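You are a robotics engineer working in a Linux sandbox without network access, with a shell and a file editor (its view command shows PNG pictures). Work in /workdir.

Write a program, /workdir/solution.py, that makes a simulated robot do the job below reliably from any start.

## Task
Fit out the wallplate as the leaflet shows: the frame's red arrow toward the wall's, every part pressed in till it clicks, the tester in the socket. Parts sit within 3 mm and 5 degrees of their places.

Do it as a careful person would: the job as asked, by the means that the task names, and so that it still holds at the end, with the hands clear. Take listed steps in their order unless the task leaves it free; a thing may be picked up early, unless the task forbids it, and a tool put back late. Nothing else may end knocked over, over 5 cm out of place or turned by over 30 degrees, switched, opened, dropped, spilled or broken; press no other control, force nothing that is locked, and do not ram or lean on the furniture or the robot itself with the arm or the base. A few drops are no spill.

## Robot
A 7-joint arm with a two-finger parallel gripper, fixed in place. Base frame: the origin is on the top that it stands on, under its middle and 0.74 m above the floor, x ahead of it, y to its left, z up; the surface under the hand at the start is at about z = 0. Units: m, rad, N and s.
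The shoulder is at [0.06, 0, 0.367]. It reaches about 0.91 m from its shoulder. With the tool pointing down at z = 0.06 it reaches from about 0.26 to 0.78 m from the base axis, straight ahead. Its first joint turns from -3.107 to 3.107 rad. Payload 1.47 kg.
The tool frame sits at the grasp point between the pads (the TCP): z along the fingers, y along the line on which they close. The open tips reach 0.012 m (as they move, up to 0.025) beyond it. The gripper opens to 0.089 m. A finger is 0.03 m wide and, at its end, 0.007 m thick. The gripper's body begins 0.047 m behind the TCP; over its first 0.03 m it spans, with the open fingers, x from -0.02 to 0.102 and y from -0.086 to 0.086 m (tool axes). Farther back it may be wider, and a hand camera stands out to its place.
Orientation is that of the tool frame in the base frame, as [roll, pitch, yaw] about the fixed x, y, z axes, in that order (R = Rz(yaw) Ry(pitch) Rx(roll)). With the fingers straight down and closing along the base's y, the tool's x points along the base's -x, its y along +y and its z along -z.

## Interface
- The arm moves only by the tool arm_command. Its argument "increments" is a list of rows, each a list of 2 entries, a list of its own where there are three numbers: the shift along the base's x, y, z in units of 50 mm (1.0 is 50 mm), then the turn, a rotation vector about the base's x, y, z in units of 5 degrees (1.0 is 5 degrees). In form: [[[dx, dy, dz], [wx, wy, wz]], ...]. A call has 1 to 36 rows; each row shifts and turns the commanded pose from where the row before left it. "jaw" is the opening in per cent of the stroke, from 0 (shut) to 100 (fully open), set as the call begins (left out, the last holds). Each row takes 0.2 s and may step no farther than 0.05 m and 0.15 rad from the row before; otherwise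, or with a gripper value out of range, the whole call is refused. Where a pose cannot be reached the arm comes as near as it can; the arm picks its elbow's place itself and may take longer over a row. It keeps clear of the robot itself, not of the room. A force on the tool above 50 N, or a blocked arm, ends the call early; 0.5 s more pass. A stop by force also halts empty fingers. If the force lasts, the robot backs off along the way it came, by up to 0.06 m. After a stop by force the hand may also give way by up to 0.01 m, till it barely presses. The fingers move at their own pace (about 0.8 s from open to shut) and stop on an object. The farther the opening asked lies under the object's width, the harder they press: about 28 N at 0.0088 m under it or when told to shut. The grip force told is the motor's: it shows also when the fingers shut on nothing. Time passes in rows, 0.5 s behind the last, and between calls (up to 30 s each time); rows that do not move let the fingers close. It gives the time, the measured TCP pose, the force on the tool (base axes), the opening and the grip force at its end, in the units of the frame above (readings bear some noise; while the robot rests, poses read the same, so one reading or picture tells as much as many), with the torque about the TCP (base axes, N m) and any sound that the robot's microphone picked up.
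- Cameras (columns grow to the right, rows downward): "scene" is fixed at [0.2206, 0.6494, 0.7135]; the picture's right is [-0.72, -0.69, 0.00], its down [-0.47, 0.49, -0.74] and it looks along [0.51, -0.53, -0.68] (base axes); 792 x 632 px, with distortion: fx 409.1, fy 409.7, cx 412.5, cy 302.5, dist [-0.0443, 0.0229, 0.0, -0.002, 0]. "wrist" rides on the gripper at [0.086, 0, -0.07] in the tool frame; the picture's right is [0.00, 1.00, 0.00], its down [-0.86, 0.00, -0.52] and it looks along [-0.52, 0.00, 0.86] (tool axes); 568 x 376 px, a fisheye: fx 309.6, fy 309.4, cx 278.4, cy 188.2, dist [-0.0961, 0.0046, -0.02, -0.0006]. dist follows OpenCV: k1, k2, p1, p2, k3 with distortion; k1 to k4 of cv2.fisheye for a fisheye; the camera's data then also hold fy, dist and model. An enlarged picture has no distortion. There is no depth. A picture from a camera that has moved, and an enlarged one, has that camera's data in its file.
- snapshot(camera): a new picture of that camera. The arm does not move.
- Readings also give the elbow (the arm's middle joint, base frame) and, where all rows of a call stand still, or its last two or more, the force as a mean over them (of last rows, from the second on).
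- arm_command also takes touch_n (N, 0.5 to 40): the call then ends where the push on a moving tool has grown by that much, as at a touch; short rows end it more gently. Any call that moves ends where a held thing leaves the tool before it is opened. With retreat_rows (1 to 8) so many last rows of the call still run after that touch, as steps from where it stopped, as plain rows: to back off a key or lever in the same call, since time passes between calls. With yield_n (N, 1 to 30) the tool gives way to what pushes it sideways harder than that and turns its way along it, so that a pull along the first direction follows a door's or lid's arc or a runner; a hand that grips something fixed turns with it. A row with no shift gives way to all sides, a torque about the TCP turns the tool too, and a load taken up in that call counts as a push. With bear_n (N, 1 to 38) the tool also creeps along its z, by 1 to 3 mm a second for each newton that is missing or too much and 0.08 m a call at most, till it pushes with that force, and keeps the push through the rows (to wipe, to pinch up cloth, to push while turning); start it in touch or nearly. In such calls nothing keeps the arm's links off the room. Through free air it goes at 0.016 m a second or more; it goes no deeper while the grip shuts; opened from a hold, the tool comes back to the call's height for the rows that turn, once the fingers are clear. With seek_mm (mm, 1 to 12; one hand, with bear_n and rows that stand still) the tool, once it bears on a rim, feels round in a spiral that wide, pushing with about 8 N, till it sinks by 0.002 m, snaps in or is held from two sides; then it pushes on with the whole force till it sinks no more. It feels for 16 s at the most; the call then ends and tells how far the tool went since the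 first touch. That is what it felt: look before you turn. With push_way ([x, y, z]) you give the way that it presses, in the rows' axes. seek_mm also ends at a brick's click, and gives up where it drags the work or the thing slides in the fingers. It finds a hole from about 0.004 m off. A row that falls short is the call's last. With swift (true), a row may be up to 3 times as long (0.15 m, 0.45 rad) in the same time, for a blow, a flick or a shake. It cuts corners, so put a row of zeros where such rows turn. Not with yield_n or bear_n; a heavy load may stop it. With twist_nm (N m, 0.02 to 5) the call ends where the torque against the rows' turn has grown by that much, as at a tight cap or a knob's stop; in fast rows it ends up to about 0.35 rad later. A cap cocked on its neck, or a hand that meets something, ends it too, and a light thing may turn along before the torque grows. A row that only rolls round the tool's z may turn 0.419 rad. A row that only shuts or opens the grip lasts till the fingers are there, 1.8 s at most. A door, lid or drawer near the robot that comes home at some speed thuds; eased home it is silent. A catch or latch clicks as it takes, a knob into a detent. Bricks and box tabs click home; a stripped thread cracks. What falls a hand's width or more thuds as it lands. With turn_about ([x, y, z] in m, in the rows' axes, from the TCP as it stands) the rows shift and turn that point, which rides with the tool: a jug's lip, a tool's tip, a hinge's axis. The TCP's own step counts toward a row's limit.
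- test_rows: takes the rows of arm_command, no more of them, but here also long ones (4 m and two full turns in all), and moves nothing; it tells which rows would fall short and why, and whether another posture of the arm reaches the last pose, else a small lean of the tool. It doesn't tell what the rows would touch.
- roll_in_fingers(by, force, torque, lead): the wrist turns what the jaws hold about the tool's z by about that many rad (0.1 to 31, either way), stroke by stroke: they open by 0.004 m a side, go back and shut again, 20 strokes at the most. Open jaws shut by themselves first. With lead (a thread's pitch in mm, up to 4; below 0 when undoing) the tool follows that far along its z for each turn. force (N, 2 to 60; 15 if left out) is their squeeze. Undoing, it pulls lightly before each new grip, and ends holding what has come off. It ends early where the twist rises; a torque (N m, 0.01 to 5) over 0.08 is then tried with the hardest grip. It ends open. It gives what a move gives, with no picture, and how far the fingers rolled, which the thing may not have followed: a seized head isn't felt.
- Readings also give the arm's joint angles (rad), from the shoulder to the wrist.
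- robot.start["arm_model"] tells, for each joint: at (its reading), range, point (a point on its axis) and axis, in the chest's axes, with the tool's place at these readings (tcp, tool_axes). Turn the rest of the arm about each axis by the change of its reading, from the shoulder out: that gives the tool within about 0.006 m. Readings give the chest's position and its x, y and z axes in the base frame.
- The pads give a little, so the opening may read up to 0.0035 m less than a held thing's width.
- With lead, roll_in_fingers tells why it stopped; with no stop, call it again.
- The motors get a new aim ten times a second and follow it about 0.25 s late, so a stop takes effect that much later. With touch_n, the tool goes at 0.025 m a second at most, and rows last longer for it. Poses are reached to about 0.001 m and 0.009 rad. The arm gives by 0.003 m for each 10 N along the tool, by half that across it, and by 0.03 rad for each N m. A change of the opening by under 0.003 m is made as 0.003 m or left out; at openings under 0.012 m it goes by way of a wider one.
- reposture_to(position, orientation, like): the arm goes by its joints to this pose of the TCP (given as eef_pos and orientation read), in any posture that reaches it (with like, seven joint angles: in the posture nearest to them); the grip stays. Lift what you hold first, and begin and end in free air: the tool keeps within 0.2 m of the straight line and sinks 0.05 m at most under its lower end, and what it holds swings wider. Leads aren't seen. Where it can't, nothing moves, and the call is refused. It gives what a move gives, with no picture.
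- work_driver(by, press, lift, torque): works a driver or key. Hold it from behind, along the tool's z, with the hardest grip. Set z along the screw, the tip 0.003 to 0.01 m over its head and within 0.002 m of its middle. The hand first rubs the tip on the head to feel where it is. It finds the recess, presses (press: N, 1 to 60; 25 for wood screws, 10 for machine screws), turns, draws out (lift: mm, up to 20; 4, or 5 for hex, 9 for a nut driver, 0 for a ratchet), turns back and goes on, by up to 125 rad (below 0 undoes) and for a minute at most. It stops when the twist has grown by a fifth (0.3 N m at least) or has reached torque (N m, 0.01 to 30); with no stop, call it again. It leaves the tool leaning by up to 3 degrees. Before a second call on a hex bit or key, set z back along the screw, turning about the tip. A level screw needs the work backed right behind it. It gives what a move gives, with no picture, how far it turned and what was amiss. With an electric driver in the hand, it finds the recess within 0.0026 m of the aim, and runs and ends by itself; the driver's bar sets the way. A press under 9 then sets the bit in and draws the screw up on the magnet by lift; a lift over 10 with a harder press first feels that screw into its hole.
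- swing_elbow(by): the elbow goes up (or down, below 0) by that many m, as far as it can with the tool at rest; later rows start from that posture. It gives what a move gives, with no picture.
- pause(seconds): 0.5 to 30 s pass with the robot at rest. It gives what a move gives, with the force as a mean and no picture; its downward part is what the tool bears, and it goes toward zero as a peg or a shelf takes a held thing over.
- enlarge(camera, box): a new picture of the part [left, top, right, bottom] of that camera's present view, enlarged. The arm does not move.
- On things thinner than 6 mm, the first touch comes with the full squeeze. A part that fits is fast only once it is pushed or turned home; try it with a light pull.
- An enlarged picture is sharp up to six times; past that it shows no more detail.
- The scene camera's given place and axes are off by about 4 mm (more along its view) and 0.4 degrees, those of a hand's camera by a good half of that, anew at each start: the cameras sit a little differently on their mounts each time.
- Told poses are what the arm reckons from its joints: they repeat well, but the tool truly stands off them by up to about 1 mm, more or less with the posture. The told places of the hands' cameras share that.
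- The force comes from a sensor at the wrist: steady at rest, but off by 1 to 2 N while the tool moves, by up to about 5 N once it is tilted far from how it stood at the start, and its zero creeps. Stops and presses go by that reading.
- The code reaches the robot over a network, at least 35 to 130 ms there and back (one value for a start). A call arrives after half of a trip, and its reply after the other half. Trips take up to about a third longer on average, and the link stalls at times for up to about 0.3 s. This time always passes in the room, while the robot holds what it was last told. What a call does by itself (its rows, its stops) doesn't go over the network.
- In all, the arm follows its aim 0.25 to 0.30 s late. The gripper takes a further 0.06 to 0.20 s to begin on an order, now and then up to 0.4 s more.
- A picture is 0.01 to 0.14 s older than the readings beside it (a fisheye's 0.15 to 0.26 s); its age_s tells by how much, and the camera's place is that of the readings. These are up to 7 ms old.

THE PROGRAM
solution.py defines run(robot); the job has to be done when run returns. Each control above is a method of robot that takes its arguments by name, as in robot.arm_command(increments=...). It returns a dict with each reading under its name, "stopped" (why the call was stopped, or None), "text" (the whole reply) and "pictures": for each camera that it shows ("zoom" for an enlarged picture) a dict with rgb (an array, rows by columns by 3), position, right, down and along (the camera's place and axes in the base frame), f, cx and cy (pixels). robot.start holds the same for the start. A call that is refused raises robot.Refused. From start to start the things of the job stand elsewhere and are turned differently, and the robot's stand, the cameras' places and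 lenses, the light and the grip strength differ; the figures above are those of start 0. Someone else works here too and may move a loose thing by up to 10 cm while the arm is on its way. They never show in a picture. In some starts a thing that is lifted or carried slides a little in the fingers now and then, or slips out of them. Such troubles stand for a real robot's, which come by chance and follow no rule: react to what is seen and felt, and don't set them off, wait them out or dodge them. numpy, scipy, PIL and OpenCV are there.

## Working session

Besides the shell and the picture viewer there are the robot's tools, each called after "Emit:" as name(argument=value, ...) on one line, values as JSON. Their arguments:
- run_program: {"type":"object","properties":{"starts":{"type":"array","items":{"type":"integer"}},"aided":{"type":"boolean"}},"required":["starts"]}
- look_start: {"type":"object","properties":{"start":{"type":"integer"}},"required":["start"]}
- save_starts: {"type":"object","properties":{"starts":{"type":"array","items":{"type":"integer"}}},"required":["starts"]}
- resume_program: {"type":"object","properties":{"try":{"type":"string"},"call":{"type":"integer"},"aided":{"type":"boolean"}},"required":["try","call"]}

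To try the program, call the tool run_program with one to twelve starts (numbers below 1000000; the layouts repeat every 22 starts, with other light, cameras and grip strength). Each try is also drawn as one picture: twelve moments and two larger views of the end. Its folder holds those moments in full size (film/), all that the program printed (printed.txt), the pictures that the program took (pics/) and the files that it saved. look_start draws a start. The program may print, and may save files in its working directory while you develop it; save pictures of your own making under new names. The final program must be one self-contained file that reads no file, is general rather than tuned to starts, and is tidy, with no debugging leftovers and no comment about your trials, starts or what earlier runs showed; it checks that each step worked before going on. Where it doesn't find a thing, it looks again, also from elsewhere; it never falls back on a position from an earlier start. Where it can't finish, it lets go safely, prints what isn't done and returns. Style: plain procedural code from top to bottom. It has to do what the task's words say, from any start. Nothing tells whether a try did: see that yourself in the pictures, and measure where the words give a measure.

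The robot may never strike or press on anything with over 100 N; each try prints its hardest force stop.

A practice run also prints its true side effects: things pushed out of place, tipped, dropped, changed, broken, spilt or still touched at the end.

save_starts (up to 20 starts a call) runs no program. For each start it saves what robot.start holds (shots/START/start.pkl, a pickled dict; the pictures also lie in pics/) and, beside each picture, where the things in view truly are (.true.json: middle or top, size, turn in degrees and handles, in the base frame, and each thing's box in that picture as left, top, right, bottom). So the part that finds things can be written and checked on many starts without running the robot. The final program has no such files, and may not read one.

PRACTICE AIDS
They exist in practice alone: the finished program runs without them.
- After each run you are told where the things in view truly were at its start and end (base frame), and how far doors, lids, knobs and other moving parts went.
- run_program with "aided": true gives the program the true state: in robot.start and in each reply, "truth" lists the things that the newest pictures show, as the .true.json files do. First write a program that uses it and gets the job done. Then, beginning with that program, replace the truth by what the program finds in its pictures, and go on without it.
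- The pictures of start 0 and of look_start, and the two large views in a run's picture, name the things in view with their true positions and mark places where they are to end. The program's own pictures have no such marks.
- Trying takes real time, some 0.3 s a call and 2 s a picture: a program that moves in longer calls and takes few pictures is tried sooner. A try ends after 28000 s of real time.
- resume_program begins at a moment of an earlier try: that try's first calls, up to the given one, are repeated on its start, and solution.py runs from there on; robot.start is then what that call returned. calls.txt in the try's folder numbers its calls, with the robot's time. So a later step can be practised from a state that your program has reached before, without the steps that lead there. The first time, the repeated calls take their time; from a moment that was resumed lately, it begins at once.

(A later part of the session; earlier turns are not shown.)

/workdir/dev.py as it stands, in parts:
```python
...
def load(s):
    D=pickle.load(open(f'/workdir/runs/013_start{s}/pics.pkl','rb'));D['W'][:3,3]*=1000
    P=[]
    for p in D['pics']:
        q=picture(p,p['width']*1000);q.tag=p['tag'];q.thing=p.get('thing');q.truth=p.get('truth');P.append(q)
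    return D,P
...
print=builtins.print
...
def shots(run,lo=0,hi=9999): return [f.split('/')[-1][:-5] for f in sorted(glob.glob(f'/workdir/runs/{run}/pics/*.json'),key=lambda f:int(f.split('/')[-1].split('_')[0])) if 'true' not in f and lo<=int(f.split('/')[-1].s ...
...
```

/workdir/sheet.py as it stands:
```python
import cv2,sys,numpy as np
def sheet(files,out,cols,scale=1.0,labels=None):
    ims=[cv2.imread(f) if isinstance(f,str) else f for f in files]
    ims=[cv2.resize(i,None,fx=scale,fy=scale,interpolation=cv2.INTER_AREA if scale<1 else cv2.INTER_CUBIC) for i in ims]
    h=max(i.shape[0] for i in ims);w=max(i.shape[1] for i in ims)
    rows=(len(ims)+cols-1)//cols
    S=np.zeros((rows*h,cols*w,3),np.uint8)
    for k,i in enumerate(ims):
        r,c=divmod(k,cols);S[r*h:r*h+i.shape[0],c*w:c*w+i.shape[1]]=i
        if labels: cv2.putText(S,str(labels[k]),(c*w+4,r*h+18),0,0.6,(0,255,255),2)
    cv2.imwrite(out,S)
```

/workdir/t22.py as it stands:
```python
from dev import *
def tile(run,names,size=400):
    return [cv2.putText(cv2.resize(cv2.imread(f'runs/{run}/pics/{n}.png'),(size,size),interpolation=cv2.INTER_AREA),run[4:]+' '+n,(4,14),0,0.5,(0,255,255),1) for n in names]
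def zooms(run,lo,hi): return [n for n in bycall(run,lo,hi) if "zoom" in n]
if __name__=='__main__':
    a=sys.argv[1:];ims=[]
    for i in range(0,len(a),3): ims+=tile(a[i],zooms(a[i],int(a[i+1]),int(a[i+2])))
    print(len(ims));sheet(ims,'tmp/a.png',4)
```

Emit:
run_program(starts=[100,101,102,103,104,105,106,107,108,109,110,111])

```text
start 100: the program ran to its end; ended at 1418 s after 916 calls; force stops 0; side effects: none; picture: runs/035_start100/film.png
truly, at the start (base frame, m): grey support frame middle [0.573, -0.289, 0.006], turned -151.0 degrees; white switch module middle [0.469, -0.107, 0.011], turned -14.0 degrees; white switch module middle [0.283, -0.081, 0.011], turned -111.0 degrees; blue dimmer module middle [0.389, -0.162, 0.012], turned -38.0 degrees; yellow bell push module middle [0.686, -0.444, 0.011], turned 116.0 degrees; black aerial module middle [0.558, -0.038, 0.012], turned 77.0 degrees; red socket module middle [0.372, -0.398, 0.011], turned 147.0 degrees; white cover plate middle [0.17, -0.338, 0.006], turned 173.0 degrees; white dimmer knob middle [0.326, -0.14, 0.008], turned 144.0 degrees; orange socket tester middle [0.037, -0.184, 0.011], turned 1.0 degrees; leaflet middle [0.418, -0.55, 0.133], turned -178.0 degrees
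truly, at the end (base frame, m): white switch module middle [0.355, -0.27, 0.048], turned 0.0 degrees; white switch module middle [0.405, -0.294, 0.048], turned 0.0 degrees; blue dimmer module middle [0.355, -0.294, 0.054], turned -180.0 degrees; yellow bell push module middle [0.405, -0.27, 0.049], turned 1.0 degrees; black aerial module middle [0.405, -0.246, 0.053], turned 0.0 degrees; red socket module middle [0.355, -0.246, 0.048], turned -180.0 degrees; white cover plate middle [0.38, -0.27, 0.058], turned -180.0 degrees; white dimmer knob middle [0.355, -0.294, 0.073], turned 58.0 degrees; orange socket tester middle [0.355, -0.246, 0.069], turned -180.0 degrees; leaflet middle [0.418, -0.55, 0.133], turned -178.0 degrees; pressure gauge middle [-0.04, -0.275, 0.023], turned -180.0 degrees
Trouble with the red part: the red part slipped out of the fingers.
Trouble with the blue part: the blue part slipped out of the fingers.
The wallplate is fitted out.

start 101: the program ran to its end; ended at 1343 s after 933 calls; force stops 0; side effects: none; picture: runs/035_start101/film.png
truly, at the start (base frame, m): grey support frame middle [0.667, 0.198, 0.006], turned -43.0 degrees; white switch module middle [0.69, 0.332, 0.011], turned -125.0 degrees; white switch module middle [0.399, -0.051, 0.011], turned 75.0 degrees; blue dimmer module middle [0.432, 0.315, 0.012], turned 136.0 degrees; yellow bell push module middle [0.47, 0.263, 0.011], turned 45.0 degrees; black aerial module middle [0.562, 0.454, 0.012], turned -40.0 degrees; red socket module middle [0.603, 0.278, 0.011], turned -155.0 degrees; white cover plate middle [0.328, -0.154, 0.006], turned -42.0 degrees; white dimmer knob middle [0.345, -0.018, 0.008], turned -4.0 degrees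; orange socket tester middle [0.317, 0.058, 0.011], turned 23.0 degrees
truly, at the end (base frame, m): white switch module middle [0.53, 0.114, 0.048], turned -135.0 degrees; white switch module middle [0.477, 0.096, 0.048], turned 45.0 degrees; blue dimmer module middle [0.494, 0.078, 0.054], turned 45.0 degrees; yellow bell push module middle [0.513, 0.131, 0.049], turned 45.0 degrees; black aerial module middle [0.495, 0.148, 0.053], turned 45.0 degrees; red socket module middle [0.46, 0.113, 0.048], turned -135.0 degrees; white cover plate middle [0.495, 0.113, 0.058], turned 45.0 degrees; white dimmer knob middle [0.494, 0.078, 0.073], turned 37.0 degrees; orange socket tester middle [0.46, 0.113, 0.069], turned -135.0 degrees; leaflet middle [0.633, -0.15, 0.133], turned -138.0 degrees; pressure gauge middle [0.202, -0.187, 0.023], turned -135.0 degrees
Trouble with the blue part: the blue part slipped out of the fingers.
Trouble with the tester part: the tester part has slid in the fingers.
The wallplate is fitted out.

start 102: the program ran to its end; ended at 1211 s after 769 calls; force stops 0; side effects: none; picture: runs/035_start102/film.png
truly, at the start (base frame, m): grey support frame middle [0.732, 0.196, 0.006], turned -23.0 degrees; white switch module middle [0.735, 0.389, 0.011], turned 33.0 degrees; white switch module middle [0.271, 0.061, 0.011], turned 162.0 degrees; blue dimmer module middle [0.365, 0.268, 0.012], turned -99.0 degrees; yellow bell push module middle [0.634, 0.419, 0.011], turned 158.0 degrees; black aerial module middle [0.622, 0.27, 0.012], turned 105.0 degrees; red socket module middle [0.442, 0.284, 0.011], turned 143.0 degrees; white cover plate middle [0.412, -0.084, 0.006], turned -123.0 degrees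; white dimmer knob middle [0.35, 0.086, 0.008], turned 34.0 degrees; orange socket tester middle [0.19, -0.008, 0.011], turned -5.0 degrees
truly, at the end (base frame, m): white switch module middle [0.513, 0.131, 0.048], turned 46.0 degrees; white switch module middle [0.565, 0.149, 0.048], turned 45.0 degrees; blue dimmer module middle [0.53, 0.114, 0.054], turned 46.0 degrees; yellow bell push module middle [0.548, 0.166, 0.049], turned 45.0 degrees; black aerial module middle [0.531, 0.184, 0.053], turned 45.0 degrees; red socket module middle [0.495, 0.148, 0.048], turned -135.0 degrees; white cover plate middle [0.53, 0.149, 0.058], turned -134.0 degrees; white dimmer knob middle [0.53, 0.114, 0.073], turned -14.0 degrees; orange socket tester middle [0.495, 0.148, 0.069], turned -135.0 degrees; leaflet middle [0.745, -0.057, 0.133], turned -135.0 degrees; pressure gauge middle [0.237, -0.152, 0.023], turned -135.0 degrees
Trouble with the yellow part: the fingers did not close on the yellow part as they should.
The wallplate is fitted out.

start 103: the program ran to its end; ended at 1273 s after 822 calls; force stops 0; side effects: none; picture: runs/035_start103/film.png
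truly, at the start (base frame, m): grey support frame middle [0.819, 0.328, 0.006], turned 99.0 degrees; white switch module middle [0.569, 0.484, 0.011], turned -50.0 degrees; white switch module middle [0.382, 0.271, 0.011], turned 111.0 degrees; blue dimmer module middle [0.258, 0.098, 0.012], turned 38.0 degrees; yellow bell push module middle [0.488, 0.439, 0.011], turned -54.0 degrees; black aerial module middle [0.438, 0.345, 0.012], turned -165.0 degrees; red socket module middle [0.696, 0.445, 0.011], turned 51.0 degrees; white cover plate middle [0.505, -0.025, 0.006], turned -130.0 degrees; white dimmer knob middle [0.448, 0.241, 0.008], turned 90.0 degrees; orange socket tester middle [0.435, 0.09, 0.011], turned 170.0 degrees
truly, at the end (base frame, m): grey support frame middle [0.601, 0.219, 0.049], turned -135.0 degrees; white switch module middle [0.636, 0.22, 0.048], turned 45.0 degrees; white switch module middle [0.583, 0.202, 0.048], turned 45.0 degrees; blue dimmer module middle [0.601, 0.184, 0.054], turned 45.0 degrees; yellow bell push module middle [0.619, 0.237, 0.049], turned 45.0 degrees; black aerial module middle [0.601, 0.254, 0.053], turned 45.0 degrees; red socket module middle [0.566, 0.219, 0.048], turned -135.0 degrees; white cover plate middle [0.601, 0.219, 0.058], turned -135.0 degrees; white dimmer knob middle [0.601, 0.184, 0.073], turned 43.0 degrees; orange socket tester middle [0.566, 0.219, 0.069], turned -135.0 degrees; leaflet middle [0.777, -0.025, 0.133], turned -136.0 degrees; pressure gauge middle [0.308, -0.081, 0.023], turned -135.0 degrees; blue adaptor middle [0.361, -0.148, 0.021], turned -135.0 degrees
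Trouble with the frame part: the fingers did not close on the frame part as they should.
The wallplate is fitted out.

start 104: the program ran to its end; ended at 1131 s after 737 calls; force stops 0; side effects: none; picture: runs/035_start104/film.png
truly, at the start (base frame, m): grey support frame middle [0.686, 0.26, 0.006], turned 119.0 degrees; white switch module middle [0.582, 0.402, 0.011], turned 87.0 degrees; white switch module middle [0.563, -0.003, 0.011], turned 31.0 degrees; blue dimmer module middle [0.375, 0.206, 0.012], turned 163.0 degrees; yellow bell push module middle [0.635, 0.07, 0.011], turned 76.0 degrees; black aerial module middle [0.484, 0.362, 0.012], turned 45.0 degrees; red socket module middle [0.774, 0.333, 0.011], turned 42.0 degrees; white cover plate middle [0.385, -0.117, 0.006], turned 40.0 degrees; white dimmer knob middle [0.294, 0.098, 0.008], turned 32.0 degrees; orange socket tester middle [0.332, 0.27, 0.011], turned 155.0 degrees
truly, at the end (base frame, m): grey support frame middle [0.53, 0.149, 0.049], turned -135.0 degrees; white switch module middle [0.513, 0.131, 0.048], turned 45.0 degrees; white switch module middle [0.565, 0.149, 0.048], turned 45.0 degrees; blue dimmer module middle [0.53, 0.114, 0.054], turned 45.0 degrees; yellow bell push module middle [0.548, 0.166, 0.049], turned -135.0 degrees; black aerial module middle [0.531, 0.184, 0.053], turned 45.0 degrees; red socket module middle [0.495, 0.148, 0.048], turned -135.0 degrees; white cover plate middle [0.53, 0.149, 0.058], turned 46.0 degrees; white dimmer knob middle [0.53, 0.114, 0.073], turned 36.0 degrees; orange socket tester middle [0.495, 0.148, 0.069], turned -135.0 degrees; leaflet middle [0.739, -0.047, 0.133], turned -135.0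 degrees; pressure gauge middle [0.237, -0.152, 0.023], turned -135.0 degrees
The wallplate is fitted out.

start 105: the program ran to its end; ended at 1882 s after 1258 calls; force stops 0; side effects: none; picture: runs/035_start105/film.png
truly, at the start (base frame, m): grey support frame middle [0.703, 0.21, 0.006], turned -71.0 degrees; white switch module middle [0.722, 0.365, 0.011], turned 120.0 degrees; white switch module middle [0.408, 0.095, 0.011], turned 15.0 degrees; blue dimmer module middle [0.227, 0.082, 0.012], turned -177.0 degrees; yellow bell push module middle [0.808, 0.271, 0.011], turned 109.0 degrees; black aerial module middle [0.609, 0.281, 0.012], turned -114.0 degrees; red socket module middle [0.41, 0.375, 0.011], turned 15.0 degrees; white cover plate middle [0.471, -0.154, 0.006], turned -110.0 degrees; white dimmer knob middle [0.392, 0.19, 0.008], turned 64.0 degrees; orange socket tester middle [0.604, 0.055, 0.011], turned 63.0 degrees
truly, at the end (base frame, m): grey support frame middle [0.53, 0.149, 0.049], turned -135.0 degrees; white switch module middle [0.565, 0.149, 0.048], turned 45.0 degrees; white switch module middle [0.513, 0.131, 0.048], turned 45.0 degrees; blue dimmer module middle [0.53, 0.114, 0.054], turned -135.0 degrees; yellow bell push module middle [0.548, 0.166, 0.049], turned 46.0 degrees; black aerial module middle [0.531, 0.184, 0.053], turned -135.0 degrees; red socket module middle [0.495, 0.148, 0.048], turned -135.0 degrees; white cover plate middle [0.53, 0.149, 0.058], turned -135.0 degrees; white dimmer knob middle [0.53, 0.114, 0.073], turned 10.0 degrees; orange socket tester middle [0.495, 0.148, 0.069], turned -135.0 degrees; leaflet middle [0.789, 0.011, 0.133], turned -136.0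 degrees
Trouble with the black part: the black part slipped out of the fingers.
Trouble with the yellow part: the fingers did not close on the yellow part as they should.
Trouble with the yellow part: the yellow part slipped out of the fingers.
Trouble with the white part: the white part slipped out of the fingers.
Trouble with the blue part: the blue part slipped out of the fingers.
Trouble with the tester part: the tester part has slid in the fingers.
The wallplate is fitted out.

start 106: the program ran to its end; ended at 1833 s after 1290 calls; force stops 0; side effects: none; picture: runs/035_start106/film.png
truly, at the start (base frame, m): grey support frame middle [0.476, 0.387, 0.006], turned 89.0 degrees; white switch module middle [0.36, 0.22, 0.011], turned 47.0 degrees; white switch module middle [0.285, -0.192, 0.011], turned 162.0 degrees; blue dimmer module middle [0.23, 0.153, 0.012], turned -38.0 degrees; yellow bell push module middle [0.596, 0.266, 0.011], turned -132.0 degrees; black aerial module middle [0.613, 0.138, 0.012], turned 11.0 degrees; red socket module middle [0.271, 0.284, 0.011], turned 24.0 degrees; white cover plate middle [0.331, -0.047, 0.006], turned -31.0 degrees; white dimmer knob middle [0.278, 0.072, 0.008], turned 25.0 degrees; orange socket tester middle [0.164, 0.05, 0.011], turned -40.0 degrees; leaflet middle [0.673, -0.02, 0.133], turned -133.0 degrees
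truly, at the end (base frame, m): grey support frame middle [0.424, 0.113, 0.049], turned -135.0 degrees; white switch module middle [0.406, 0.096, 0.048], turned 45.0 degrees; white switch module middle [0.459, 0.113, 0.048], turned -135.0 degrees; blue dimmer module middle [0.424, 0.078, 0.054], turned 45.0 degrees; yellow bell push module middle [0.442, 0.131, 0.049], turned -136.0 degrees; black aerial module middle [0.425, 0.148, 0.053], turned 45.0 degrees; red socket module middle [0.389, 0.113, 0.048], turned -135.0 degrees; white cover plate middle [0.424, 0.113, 0.058], turned 45.0 degrees; white dimmer knob middle [0.424, 0.078, 0.073], turned -21.0 degrees; orange socket tester middle [0.389, 0.113, 0.069], turned -135.0 degrees; leaflet middle [0.673, -0.02, 0.133], turned -133.0 degrees; pressure gauge middle [0.131, -0.187, 0.023], turned -135.0 degrees; blue adaptor middle [0.184, -0.254, 0.021], turned -135.0 degrees
Trouble with the tester part: the fingers met something on their way to the tester part.
Trouble with the tester part: the fingers met something on their way to the tester part.
Trouble with the tester part: the fingers met something on their way to the tester part.
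Trouble with the tester part: the fingers met something on their way to the tester part.
Trouble with the tester part: the fingers met something on their way to the tester part.
Trouble with the tester part: there is no clear way for the arm.
Trouble with the tester part: the tester part is no longer where it was.
The wallplate is fitted out.

start 107: the program ran to its end; ended at 1152 s after 751 calls; force stops 0; side effects: none; picture: runs/035_start107/film.png
truly, at the start (base frame, m): grey support frame middle [0.74, 0.343, 0.006], turned 48.0 degrees; white switch module middle [0.64, 0.403, 0.011], turned 94.0 degrees; white switch module middle [0.341, -0.074, 0.011], turned 42.0 degrees; blue dimmer module middle [0.327, 0.221, 0.012], turned 40.0 degrees; yellow bell push module middle [0.781, 0.238, 0.011], turned -55.0 degrees; black aerial module middle [0.486, 0.482, 0.012], turned 74.0 degrees; red socket module middle [0.481, 0.364, 0.011], turned -94.0 degrees; white cover plate middle [0.509, -0.033, 0.006], turned 39.0 degrees; white dimmer knob middle [0.385, 0.281, 0.008], turned -20.0 degrees; orange socket tester middle [0.373, 0.05, 0.011], turned 171.0 degrees
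truly, at the end (base frame, m): white switch module middle [0.601, 0.185, 0.048], turned 45.0 degrees; white switch module middle [0.548, 0.166, 0.048], turned 45.0 degrees; blue dimmer module middle [0.565, 0.149, 0.054], turned 45.0 degrees; yellow bell push module middle [0.583, 0.202, 0.049], turned 45.0 degrees; black aerial module middle [0.566, 0.219, 0.053], turned 45.0 degrees; red socket module middle [0.531, 0.184, 0.048], turned -135.0 degrees; white cover plate middle [0.566, 0.184, 0.058], turned 45.0 degrees; white dimmer knob middle [0.565, 0.149, 0.073], turned -22.0 degrees; orange socket tester middle [0.531, 0.184, 0.069], turned -135.0 degrees; leaflet middle [0.788, -0.011, 0.133], turned -135.0 degrees; pressure gauge middle [0.272, -0.117, 0.023], turned -135.0 degrees; blue adaptor middle [0.325, -0.184, 0.021], turned -135.0 degrees
Trouble with the yellow part: the fingers did not close on the yellow part as they should.
The wallplate is fitted out.

start 108: the program ran to its end; ended at 1187 s after 801 calls; force stops 0; side effects: none; picture: runs/035_start108/film.png
truly, at the start (base frame, m): grey support frame middle [0.661, -0.304, 0.006], turned 164.0 degrees; white switch module middle [0.789, -0.274, 0.011], turned -117.0 degrees; white switch module middle [0.324, -0.271, 0.011], turned 107.0 degrees; blue dimmer module middle [0.271, -0.19, 0.012], turned -152.0 degrees; yellow bell push module middle [0.662, -0.141, 0.011], turned -26.0 degrees; black aerial module middle [0.774, -0.133, 0.012], turned -84.0 degrees; red socket module middle [0.488, -0.334, 0.011], turned 12.0 degrees; white cover plate middle [0.195, -0.337, 0.006], turned -61.0 degrees; white dimmer knob middle [0.509, -0.092, 0.008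], turned 123.0 degrees; orange socket tester middle [0.359, -0.129, 0.011], turned 158.0 degrees; blue adaptor middle [0.05, -0.31, 0.021], turned 180.0 degrees; pressure gauge middle [0.06, -0.225, 0.023], turned 180.0 degrees; long brown pipe middle [-0.025, -0.31, 0.043], turned 180.0 degrees; leaflet middle [0.548, -0.513, 0.133], turned 177.0 degrees; short brown pipe middle [-0.025, -0.235, 0.026], turned 180.0 degrees; white test cap middle [0.045, -0.135, 0.013], turned 180.0 degrees
truly, at the end (base frame, m): grey support frame middle [0.48, -0.22, 0.049], turned -180.0 degrees; white switch module middle [0.455, -0.22, 0.048], turned 0.0 degrees; white switch module middle [0.505, -0.244, 0.048], turned 0.0 degrees; blue dimmer module middle [0.455, -0.245, 0.054], turned 0.0 degrees; yellow bell push module middle [0.505, -0.22, 0.049], turned 0.0 degrees; black aerial module middle [0.505, -0.196, 0.053], turned 0.0 degrees; red socket module middle [0.455, -0.196, 0.048], turned -180.0 degrees; white cover plate middle [0.48, -0.22, 0.058], turned 1.0 degrees; white dimmer knob middle [0.455, -0.245, 0.073], turned 115.0 degrees; orange socket tester middle [0.455, -0.196, 0.069], turned -180.0 degrees; leaflet middle [0.548, -0.513, 0.133], turned 177.0 degrees; pressure gauge middle [0.06, -0.225, 0.023], turned 180.0 degrees; blue adaptor middle [0.05, -0.31, 0.021], turned 180.0 degrees
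Trouble with the frame part: the fingers met something on their way to the frame part.
The wallplate is fitted out.

start 109: the program ran to its end; ended at 1197 s after 784 calls; force stops 0; side effects: none; picture: runs/035_start109/film.png
truly, at the start (base frame, m): grey support frame middle [0.238, -0.689, 0.006], turned -77.0 degrees; white switch module middle [0.353, -0.608, 0.011], turned 105.0 degrees; white switch module middle [0.296, -0.223, 0.011], turned 104.0 degrees; blue dimmer module middle [0.2, -0.324, 0.012], turned 65.0 degrees; yellow bell push module middle [0.502, -0.584, 0.011], turned -18.0 degrees; black aerial module middle [0.404, -0.524, 0.012], turned 27.0 degrees; red socket module middle [0.26, -0.42, 0.011], turned -180.0 degrees; white cover plate middle [-0.018, -0.409, 0.006], turned 141.0 degrees; white dimmer knob middle [0.057, -0.19, 0.008], turned 147.0 degrees; orange socket tester middle [0.125, -0.287, 0.011], turned 12.0 degrees; pressure gauge middle [-0.117, -0.202, 0.023], turned 135.0 degrees; blue adaptor middle [-0.184, -0.255, 0.021], turned 135.0 degrees; leaflet middle [-0.035, -0.693, 0.133], turned 134.0 degrees; long brown pipe middle [-0.237, -0.202, 0.043], turned 135.0 degrees; white test cap middle [-0.064, -0.127, 0.013], turned 135.0 degrees; short brown pipe middle [-0.184, -0.149, 0.026], turned 135.0 degrees
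truly, at the end (base frame, m): white switch module middle [0.184, -0.53, 0.048], turned -46.0 degrees; white switch module middle [0.166, -0.477, 0.048], turned -45.0 degrees; blue dimmer module middle [0.149, -0.494, 0.054], turned -45.0 degrees; yellow bell push module middle [0.202, -0.513, 0.049], turned -44.0 degrees; black aerial module middle [0.219, -0.495, 0.053], turned -45.0 degrees; red socket module middle [0.184, -0.46, 0.048], turned 135.0 degrees; white cover plate middle [0.184, -0.495, 0.058], turned 135.0 degrees; white dimmer knob middle [0.149, -0.494, 0.073], turned 155.0 degrees; orange socket tester middle [0.184, -0.46, 0.069], turned 135.0 degrees; leaflet middle [-0.035, -0.693, 0.133], turned 134.0 degrees; pressure gauge middle [-0.117, -0.202, 0.023], turned 135.0 degrees
Trouble with the cover part: the fingers met something on their way to the cover part.
The wallplate is fitted out.

start 110: the program ran to its end; ended at 1196 s after 787 calls; force stops 0; side effects: none; picture: runs/035_start110/film.png
truly, at the start (base frame, m): grey support frame middle [0.365, 0.366, 0.006], turned 55.0 degrees; white switch module middle [0.636, 0.323, 0.011], turned 151.0 degrees; white switch module middle [0.276, 0.04, 0.011], turned -78.0 degrees; blue dimmer module middle [0.567, 0.091, 0.012], turned -8.0 degrees; yellow bell push module middle [0.678, 0.219, 0.011], turned 82.0 degrees; black aerial module middle [0.539, 0.566, 0.012], turned -22.0 degrees; red socket module middle [0.328, 0.244, 0.011], turned 116.0 degrees; white cover plate middle [0.384, -0.144, 0.006], turned -81.0 degrees; white dimmer knob middle [0.376, 0.048, 0.008], turned 77.0 degrees; orange socket tester middle [0.277, 0.179, 0.011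], turned -176.0 degrees; leaflet middle [0.709, -0.02, 0.133], turned -137.0 degrees
truly, at the end (base frame, m): white switch module middle [0.53, 0.184, 0.048], turned 44.0 degrees; white switch module middle [0.477, 0.166, 0.048], turned 45.0 degrees; blue dimmer module middle [0.494, 0.149, 0.054], turned 45.0 degrees; yellow bell push module middle [0.513, 0.202, 0.049], turned 45.0 degrees; black aerial module middle [0.495, 0.219, 0.053], turned 45.0 degrees; red socket module middle [0.46, 0.184, 0.048], turned -135.0 degrees; white cover plate middle [0.495, 0.184, 0.058], turned 45.0 degrees; white dimmer knob middle [0.494, 0.149, 0.073], turned 84.0 degrees; orange socket tester middle [0.46, 0.184, 0.069], turned -135.0 degrees; leaflet middle [0.709, -0.02, 0.133], turned -137.0 degrees; pressure gauge middle [0.202, -0.117, 0.023], turned -135.0 degrees
The wallplate is fitted out.

start 111: the program ran to its end; ended at 1335 s after 869 calls; force stops 0; side effects: none; picture: runs/035_start111/film.png
truly, at the start (base frame, m): grey support frame middle [0.723, 0.287, 0.006], turned -140.0 degrees; white switch module middle [0.497, 0.341, 0.011], turned 164.0 degrees; white switch module middle [0.385, 0.199, 0.011], turned -57.0 degrees; blue dimmer module middle [0.281, 0.219, 0.012], turned 117.0 degrees; yellow bell push module middle [0.655, 0.388, 0.011], turned 62.0 degrees; black aerial module middle [0.423, 0.26, 0.012], turned -6.0 degrees; red socket module middle [0.52, 0.514, 0.011], turned 96.0 degrees; white cover plate middle [0.463, -0.02, 0.006], turned -7.0 degrees; white dimmer knob middle [0.288, -0.026, 0.008], turned 3.0 degrees; orange socket tester middle [0.664, 0.119, 0.011], turned 116.0 degrees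; leaflet middle [0.73, -0.064, 0.133], turned -138.0 degrees; pressure gauge middle [0.272, -0.117, 0.023], turned -135.0 degrees; blue adaptor middle [0.325, -0.184, 0.021], turned -135.0 degrees; white test cap middle [0.198, -0.064, 0.013], turned -135.0 degrees
truly, at the end (base frame, m): white switch module middle [0.601, 0.185, 0.048], turned 45.0 degrees; white switch module middle [0.548, 0.166, 0.048], turned 45.0 degrees; blue dimmer module middle [0.565, 0.149, 0.054], turned 45.0 degrees; yellow bell push module middle [0.583, 0.202, 0.049], turned 45.0 degrees; black aerial module middle [0.566, 0.219, 0.053], turned 45.0 degrees; red socket module middle [0.531, 0.183, 0.048], turned -135.0 degrees; white cover plate middle [0.566, 0.184, 0.058], turned 45.0 degrees; white dimmer knob middle [0.565, 0.149, 0.073], turned -8.0 degrees; orange socket tester middle [0.531, 0.183, 0.069], turned -135.0 degrees; leaflet middle [0.73, -0.064, 0.133], turned -138.0 degrees; pressure gauge middle [0.272, -0.117, 0.023], turned -135.0 degrees; blue adaptor middle [0.325, -0.184, 0.021], turned -135.0 degrees
Trouble with the tester part: the tester part would not go into its seat.
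The wallplate is fitted out.
```

```bash
cd /workdir; python3 - <<'E'
from dev import *
from t22 import tile
n=[x for x in shots('035_start106')]
calls=[int(l.split()[0]) for l in open('runs/035_start106/calls.txt') if l.split()[-1] in ('enlarge','snapshot')]
names=[x for x in n if not x.startswith('000')]
out=[]
for c,x in zip(calls,names):
    if 'zoom' in x:
        d=json.load(open(f'runs/035_start106/pics/{x}.json'));p=np.array(d['position'])*1000;a=np.array(d['along'])
        if a[2]<-0.2:
            hit=p-a*(p[2]-11)/a[2]
            if np.hypot(hit[0]-164,hit[1]-50)<70: out.append((c,x,p.round().tolist(),hit[:2].round().tolist()))
for o in out: print(*o)
E
```

```text
623 678_zoom [176.0, 99.0, 216.0] [219.0, 29.0]
632 687_zoom [250.0, 147.0, 185.0] [116.0, 77.0]
637 693_zoom [222.0, -14.0, 202.0] [221.0, 80.0]
654 710_zoom [287.0, 227.0, 110.0] [176.0, 88.0]
```

```bash
cd /workdir && cmp solution.py bak35/solution.py && echo same && wc -l solution.py && ls runs | tail -14 && cat runs/035_start106/printed.txt
```

```text
same
1759 solution.py
033_start93
034_start93
035_start100
035_start101
035_start102
035_start103
035_start104
035_start105
035_start106
035_start107
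035_start108
035_start109
035_start110
035_start111
Trouble with the tester part: the fingers met something on their way to the tester part.
Trouble with the tester part: the fingers met something on their way to the tester part.
Trouble with the tester part: the fingers met something on their way to the tester part.
Trouble with the tester part: the fingers met something on their way to the tester part.
Trouble with the tester part: the fingers met something on their way to the tester part.
Trouble with the tester part: there is no clear way for the arm.
Trouble with the tester part: the tester part is no longer where it was.
The wallplate is fitted out.
```

```bash
cd /workdir && cat s5_plan.py
```

```text
# ---------------------------------------------------------------- choosing grasps and moves

LEANS = (0, 15, -15, 30, -30, 45, -45, 55, -55)
BACK_OFF, LIFT = 70, 60
ROOMY, CRAMPED = 5, 6
X, Y, Z = np.eye(3)


def pinch(point, axis, width, depth, cost=0.0, play=16, fitting=0, leans=LEANS, rough=False):
    """A place to grip a part. The tips go a depth past the point, with some play between the open jaws.

    Fitting is the most that the tool may lean from the part's axis when this grip puts it in its seat.
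    A rough grip may turn the part as it closes, and serves only to get it out of an awkward place.
    """
    return SimpleNamespace(point=np.array(point, float), axis=np.array(axis), width=width, depth=depth, cost=cost,
                           play=play, fitting=fitting, leans=leans, rough=rough)


def rough_pinches(kind, T):
    """Grips across a small part at pose T, from all round."""
    body, found = SHAPES[kind], []
    for angle in range(0, 180, 15) if kind not in LARGE else []:
        axis = turn(z=heading(T[:3, 0]) + angle)[:3, 0] @ T[:3, :3]
        spans = (body.corners - body.middle) @ axis
        point = body.middle + axis * (spans.max() + spans.min()) / 2
        for aside in (0, 9, -9) if kind == "tester" and angle == 0 else (0,):
            found += [pinch(point + aside * Z, axis, np.ptp(spans), depth, rough=True,
                            cost=2 + (depth < 0) + 8 * (1 - abs(axis).max())) for depth in (5, -1)]
    return found


def module_pinches(kind):
    front = SHAPES[kind].corners[:, 2].max()
    return [*(pinch((0, y, 6), X, 42, 3, fitting=2, leans=(0,)) for y in both(5)), pinch((0, 0, 0.75), X, 46.9, 5),
            pinch((0, 0, (front - 22) / 2), Z, front + 22, 6, cost=1), pinch((0, 0, 4), Y, 23.6, 5, cost=1)]


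PINCHES = {
    "frame": [pinch((x, 0, -4), Y, 27.6, 5, play=9, fitting=31, leans=LEANS[:7]) for x in both(25)]
    + [pinch((x, y, -2.5), Y, 21, 6, cost=2, play=9, leans=LEANS[:7]) for x in both(25) for y in both(45.5)]
    + [pinch((0, y, 4), X, 8.2, 8.4, cost=1.5, leans=LEANS[5:]) for y in (-24.4, 0, 24.4)],
    "cover": [pinch((0, 0, -3), X, 6.2, 5.5, fitting=2), pinch((0, 0, -3), X, 6.2, 0.5, cost=3)]
    + [pinch((x, y, -3), Y, 24.9, 4, cost=2) for x in both(25) for y in both(49.5)],
    "tester": [pinch((0, 0, 32), X, 38, 8, fitting=47), pinch((0, 0, 32), Y, 22, 8, cost=0.3, fitting=47)],
    "knob": [pinch((0, 0, 9), turn(z=angle)[:3, 0], 20, 5, fitting=16) for angle in range(0, 180, 30)]
    + [pinch((0, 0, 7.5), X, 20, 1, cost=0.3, leans=LEANS[3:])]
    + [pinch((x, y, 9), unit((-y, x, 0)), 20, 5, cost=1.5, leans=LEANS[:5]) for x, y in circle(8, sides=24)],
    **{kind: module_pinches(kind) for kind in MODULES},
}


def raised(T, height):
    return shift(z=height) @ T


def backed(T, distance):
    return T @ shift(z=-distance)


def lean_of(tool):
    return np.degrees(np.arccos(np.clip(-tool[2, 2], -1, 1)))


def fingers_fit(kind, grip, width):
    """Whether the hand keeps out of a part that it grips at a width."""
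    hand = hand_shape(round(width + 2))
    depths = moved(inverse(grip), SHAPES[kind].marks) @ hand.faces[:, :3].T + hand.faces[:, 3]
    return np.maximum.reduceat(depths, hand.starts[:-1], axis=1).min() > -0.3


def grasps(kind, T, pinches):
    """The grasps by these pinches of a part at pose T, with the fingers kept off what it lies on."""
    floor = moved(T, SHAPES[kind].corners)[:, 2].min()
    found = []
    for place in pinches:
        axis = T[:3, :3] @ place.axis
        if abs(axis[2]) > 0.55 or (place.leans == (0,) and T[2, 2] < 0.99):
            continue
        down = unit(axis * axis[2] - UP)
        side = np.cross(axis, down)
        for lean, cant, sign in itertools.product(np.radians(place.leans), (0, 9, -9)[:1 + 2 * place.rough], both(1)):
            along, across = np.cos(lean) * down + np.sin(lean) * side, np.cos(lean) * side - np.sin(lean) * down
            tips = moved(T, place.point[None])[0] + place.depth * along + 10 * np.sin(lean) * across
            tips[2] = max(tips[2], floor + 2.5 + 14.5 * abs(np.sin(lean)) + 0.6 * abs(cant))
            tool = backed(facing(along, sign * axis, tips) @ turn(x=cant), tip_reach(place.width))
            found.append(SimpleNamespace(pinch=place, tool=tool, grip=inverse(T) @ tool,
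                                         cost=place.cost + abs(cant) / 15 + 8 * axis[2] ** 2))
    return [grasp for grasp in found if grasp.pinch.rough or fingers_fit(kind, grasp.grip, grasp.pinch.width)]


def room_for(tool, width, most_play):
    """The opening with which the hand can come to a pose and leave it, and a cost for a tight fit; or None."""
    tools = np.array([backed(tool, distance) for distance in (0, 15, 40, BACK_OFF)])
    for play, margin, cost in ((16, 10, 0), (16, 5, 0.3), (10, 2.5, 1), (7, 0, 3)):
        gap = width + min(play, most_play)
        if hand_clear(tools, gap, margin).all():
            return gap, cost + (lean_of(tool) / 50) ** 2
    return None


def within_reach(moves, sloth):
    """Of moves along a run of tool poses, the cheapest that the arm can make, each with its first posture."""
    moves = sorted(moves, key=lambda move: move.cost)
    for first in range(0, len(moves), 80):
        batch = moves[first:first + 80]
        runs, starts = np.array([move.run for move in batch]), [move.start for move in batch]
        for move, joints, strain in zip(batch, *postures(runs, starts, sloth)):
            move.joints, move.cost = joints, move.cost + strain
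        if possible := [move for move in batch if np.isfinite(move.cost)]:
            return sorted(possible, key=lambda move: move.cost)
    return []


def reachable_grasps(kind, T, pinches):
    """The grasps for which there is room and a posture, each with its opening, cheapest first."""
    roomy = []
    for grasp in grasps(kind, T, pinches):
        if space := room_for(grasp.tool, grasp.pinch.width, grasp.pinch.play):
            grasp.gap, grasp.cost, grasp.start = space[0], grasp.cost + space[1], arm.joints
            grasp.run = backed(grasp.tool, BACK_OFF), grasp.tool, raised(grasp.tool, LIFT)
            roomy.append(grasp)
    return within_reach(roomy, 0.1)


def fitting_move(options, seat):
    """The best way to put a part into its seat with one of these grasps, or None.

    The fingers are wider than a module, so they may stand out only toward the slot that is still empty.
    """
    moves = []
    for grasp, angle in itertools.product(options, seat.turns):
        if turn(z=angle)[1, :3] @ grasp.pinch.point < -1:
            continue
        goal = room.wall @ seat.pose @ turn(z=angle)
        tool = goal @ grasp.grip
        run = raised(tool, seat.entry + 25), tool, backed(tool, BACK_OFF)
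        if lean_of(tool) < grasp.pinch.fitting and hand_clear(np.array(run[::2]), grasp.gap, 5).all():
            moves.append(SimpleNamespace(grasp=grasp, goal=goal, run=run, start=grasp.joints, fits=True,
                                         cost=grasp.cost + (lean_of(tool) / 35) ** 2))
    return next(iter(within_reach(moves, 0.3)), None)


def spot_costs(kind):
    """How poor a place each cell is for a part, which wants room, easy reach and no edge near; and the room there."""
    space, inland = (cv2.distanceTransform(np.uint8(cells), cv2.DIST_L2, 5) * CELL
                     for cells in (room.table & (room.heights == 0), room.table))
    space -= SHAPES[kind].radius
    return (np.maximum(0, 70 - space) / 25 + np.maximum(0, abs(RADIUS - 490) - 80) / 40
            + np.maximum(0, 200 - inland) / 80), space


def free_spots(kind, near):
    """A few good places on the top for a part, with their costs."""
    costs, space = spot_costs(kind)
    costs += np.where(space < 10, np.inf, np.linalg.norm(GRID[..., :2] - near[:2], axis=-1) / 400)
    spots = []
    while len(spots) < 4 and np.isfinite(costs.min()):
        spots.append((GRID.reshape(-1, 3)[costs.argmin()].astype(float), costs.min()))
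        costs[np.linalg.norm(GRID - spots[-1][0], axis=-1) < 70] = np.inf
    return spots


def resting_moves(kind, options, rest, near):
    """The ways to set a part down at a free spot, lying in a given way, with one of these grasps.

    Where the fingers would reach the top first, the part is let go from a few millimetres up.
    """
    moves = []
    for grasp, lying in itertools.product(options, (rest, rest @ HALF_TURN)[:1 + (abs(rest[2, 2]) < 0.99)]):
        tool = lying @ grasp.grip
        fall = max(0, 1 - moved(tool, hand_shape(round(grasp.pinch.width)).corners)[:, 2].min())
        if lean_of(tool) < 60 and abs(tool[2, 1]) < 0.6 and fall < 9:
            moves.append((grasp.cost + fall / 3 + 8 * tool[2, 1] ** 2, grasp, raised(lying, fall)))
    moves, roomy = sorted(moves, key=lambda move: move[0])[:6], []
    spots = free_spots(kind, near)
    for (spot, cost), (price, grasp, lying), angle in itertools.product(spots, moves, range(0, 360, 30)):
        goal = shift(*spot) @ turn(z=angle) @ lying
        tool = goal @ grasp.grip
        if space := room_for(tool, grasp.pinch.width, grasp.pinch.play):
            roomy.append(SimpleNamespace(grasp=grasp, goal=goal, gap=space[0], start=grasp.joints, fits=False,
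                                         run=(raised(tool, LIFT), tool, backed(tool, BACK_OFF)),
                                         cost=price + cost + space[1]))
    return within_reach(roomy, 0.3)


def way_of_lying(kind, T):
    return np.argmax([abs(rest[2, :2]) @ abs(T[2, :2]) + rest[2, 2] * T[2, 2] for rest in rests(kind)])


def forward_move(kind, T, options, seat):
    """A move into the seat, or else to a handier way of lying; None if these grasps allow neither."""
    if move := fitting_move(options, seat):
        return move
    for rest in rests(kind)[:way_of_lying(kind, T)]:
        if moves := resting_moves(kind, options, rest, T[:3, 3]):
            return moves[0]
    return None


def next_move(kind, T, seat, aside=False):
    """A roomy move forward, or else one that sets the part aside at a place from which there is such a move."""
    options = reachable_grasps(kind, T, PINCHES[kind])
    forward = None if aside else forward_move(kind, T, options, seat)
    if forward and forward.cost < ROOMY:
        return forward
    if not options or options[0].cost > 3.5:
        options = sorted(options + reachable_grasps(kind, T, rough_pinches(kind, T)), key=lambda grasp: grasp.cost)
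    tried = []
    for move in resting_moves(kind, options, rests(kind)[way_of_lying(kind, T)], T[:3, 3]):
        if forward and move.cost > forward.cost - 1.5:
            break
        if len(tried) < 24 and not any(np.allclose(move.goal, goal) for goal in tried):
            tried.append(move.goal)
            later = forward_move(kind, move.goal, reachable_grasps(kind, move.goal, PINCHES[kind]), seat)
            if later and later.cost < ROOMY:
                return move
    return forward or next(iter(resting_moves(kind, options, grounded(SHAPES[kind], T), T[:3, 3])), None)


def open_places(kind, T):
    """The clearly better places to which a part that lies on the top can slide freely, the best first."""
    costs, found = spot_costs(kind)[0], []
    middle, points = middle_of(SHAPES[kind], T), moved(T, SHAPES[kind].marks)
    for angle in range(0, 360, 15) if points[:, 2].min() < 3 else []:
        ways = np.arange(0, 91, 5)[:, None] * turn(z=angle)[:3, 0]
        hits = (under(layer(2.5), points + ways[:, None]) > points[:, 2] + 3).sum(1)
        free = ways[np.cumprod(np.diff(hits, prepend=hits[0]) <= 0) > 0]
        found += [(under(costs, middle) - under(costs, middle + way) - np.linalg.norm(way) / 100, middle + way)
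                  for way in free[6::3]]
    return [place for gain, place in ranked(found)[:12] if gain > 0.5]


def touches(kind, T):
    """The tool poses that have room to set the shut fingertips on top of a part, each with a cost."""
    corners = moved(T, SHAPES[kind].corners)
    top, found = corners[corners[:, 2] > corners[:, 2].max() - 1.5], []
    for angle, lean, roll, share in itertools.product(range(0, 360, 20), (0, 15, 30, 42), range(0, 360, 90), (0, 0.6)):
        aside = turn(z=angle)[:3, 0]
        point = top.mean(0) + aside * share * ((top - top.mean(0)) @ aside).max()
        axes = turn(z=angle) @ turn(y=180 + lean) @ turn(z=roll)
        tips = moved(axes, hand_shape(0).corners)
        tool = shift(*point - tips[tips[:, 2] < tips[:, 2].min() + 0.1].mean(0)) @ axes
        if space := room_for(tool, 0, 0):
            found.append((tool, space[1] + share))
    return found


def drag_move(kind, T, places):
    """The best way to draw a part under the shut fingertips to the first of some places that allows it, or None."""
    starts = touches(kind, T)
    for place in places:
        way = shift(*(place - middle_of(SHAPES[kind], T))[:2])
        moves = [SimpleNamespace(grasp=None, goal=way @ T, start=arm.joints, fits=False, cost=cost,
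                                 run=(backed(raised(tool, 8), BACK_OFF), tool, way @ tool))
                 for tool, cost in starts if hand_clear(np.linspace(tool, way @ tool, 6), 0, 0).all()]
        if moves := within_reach(moves, 0.1):
            return moves[0]
    return None
```

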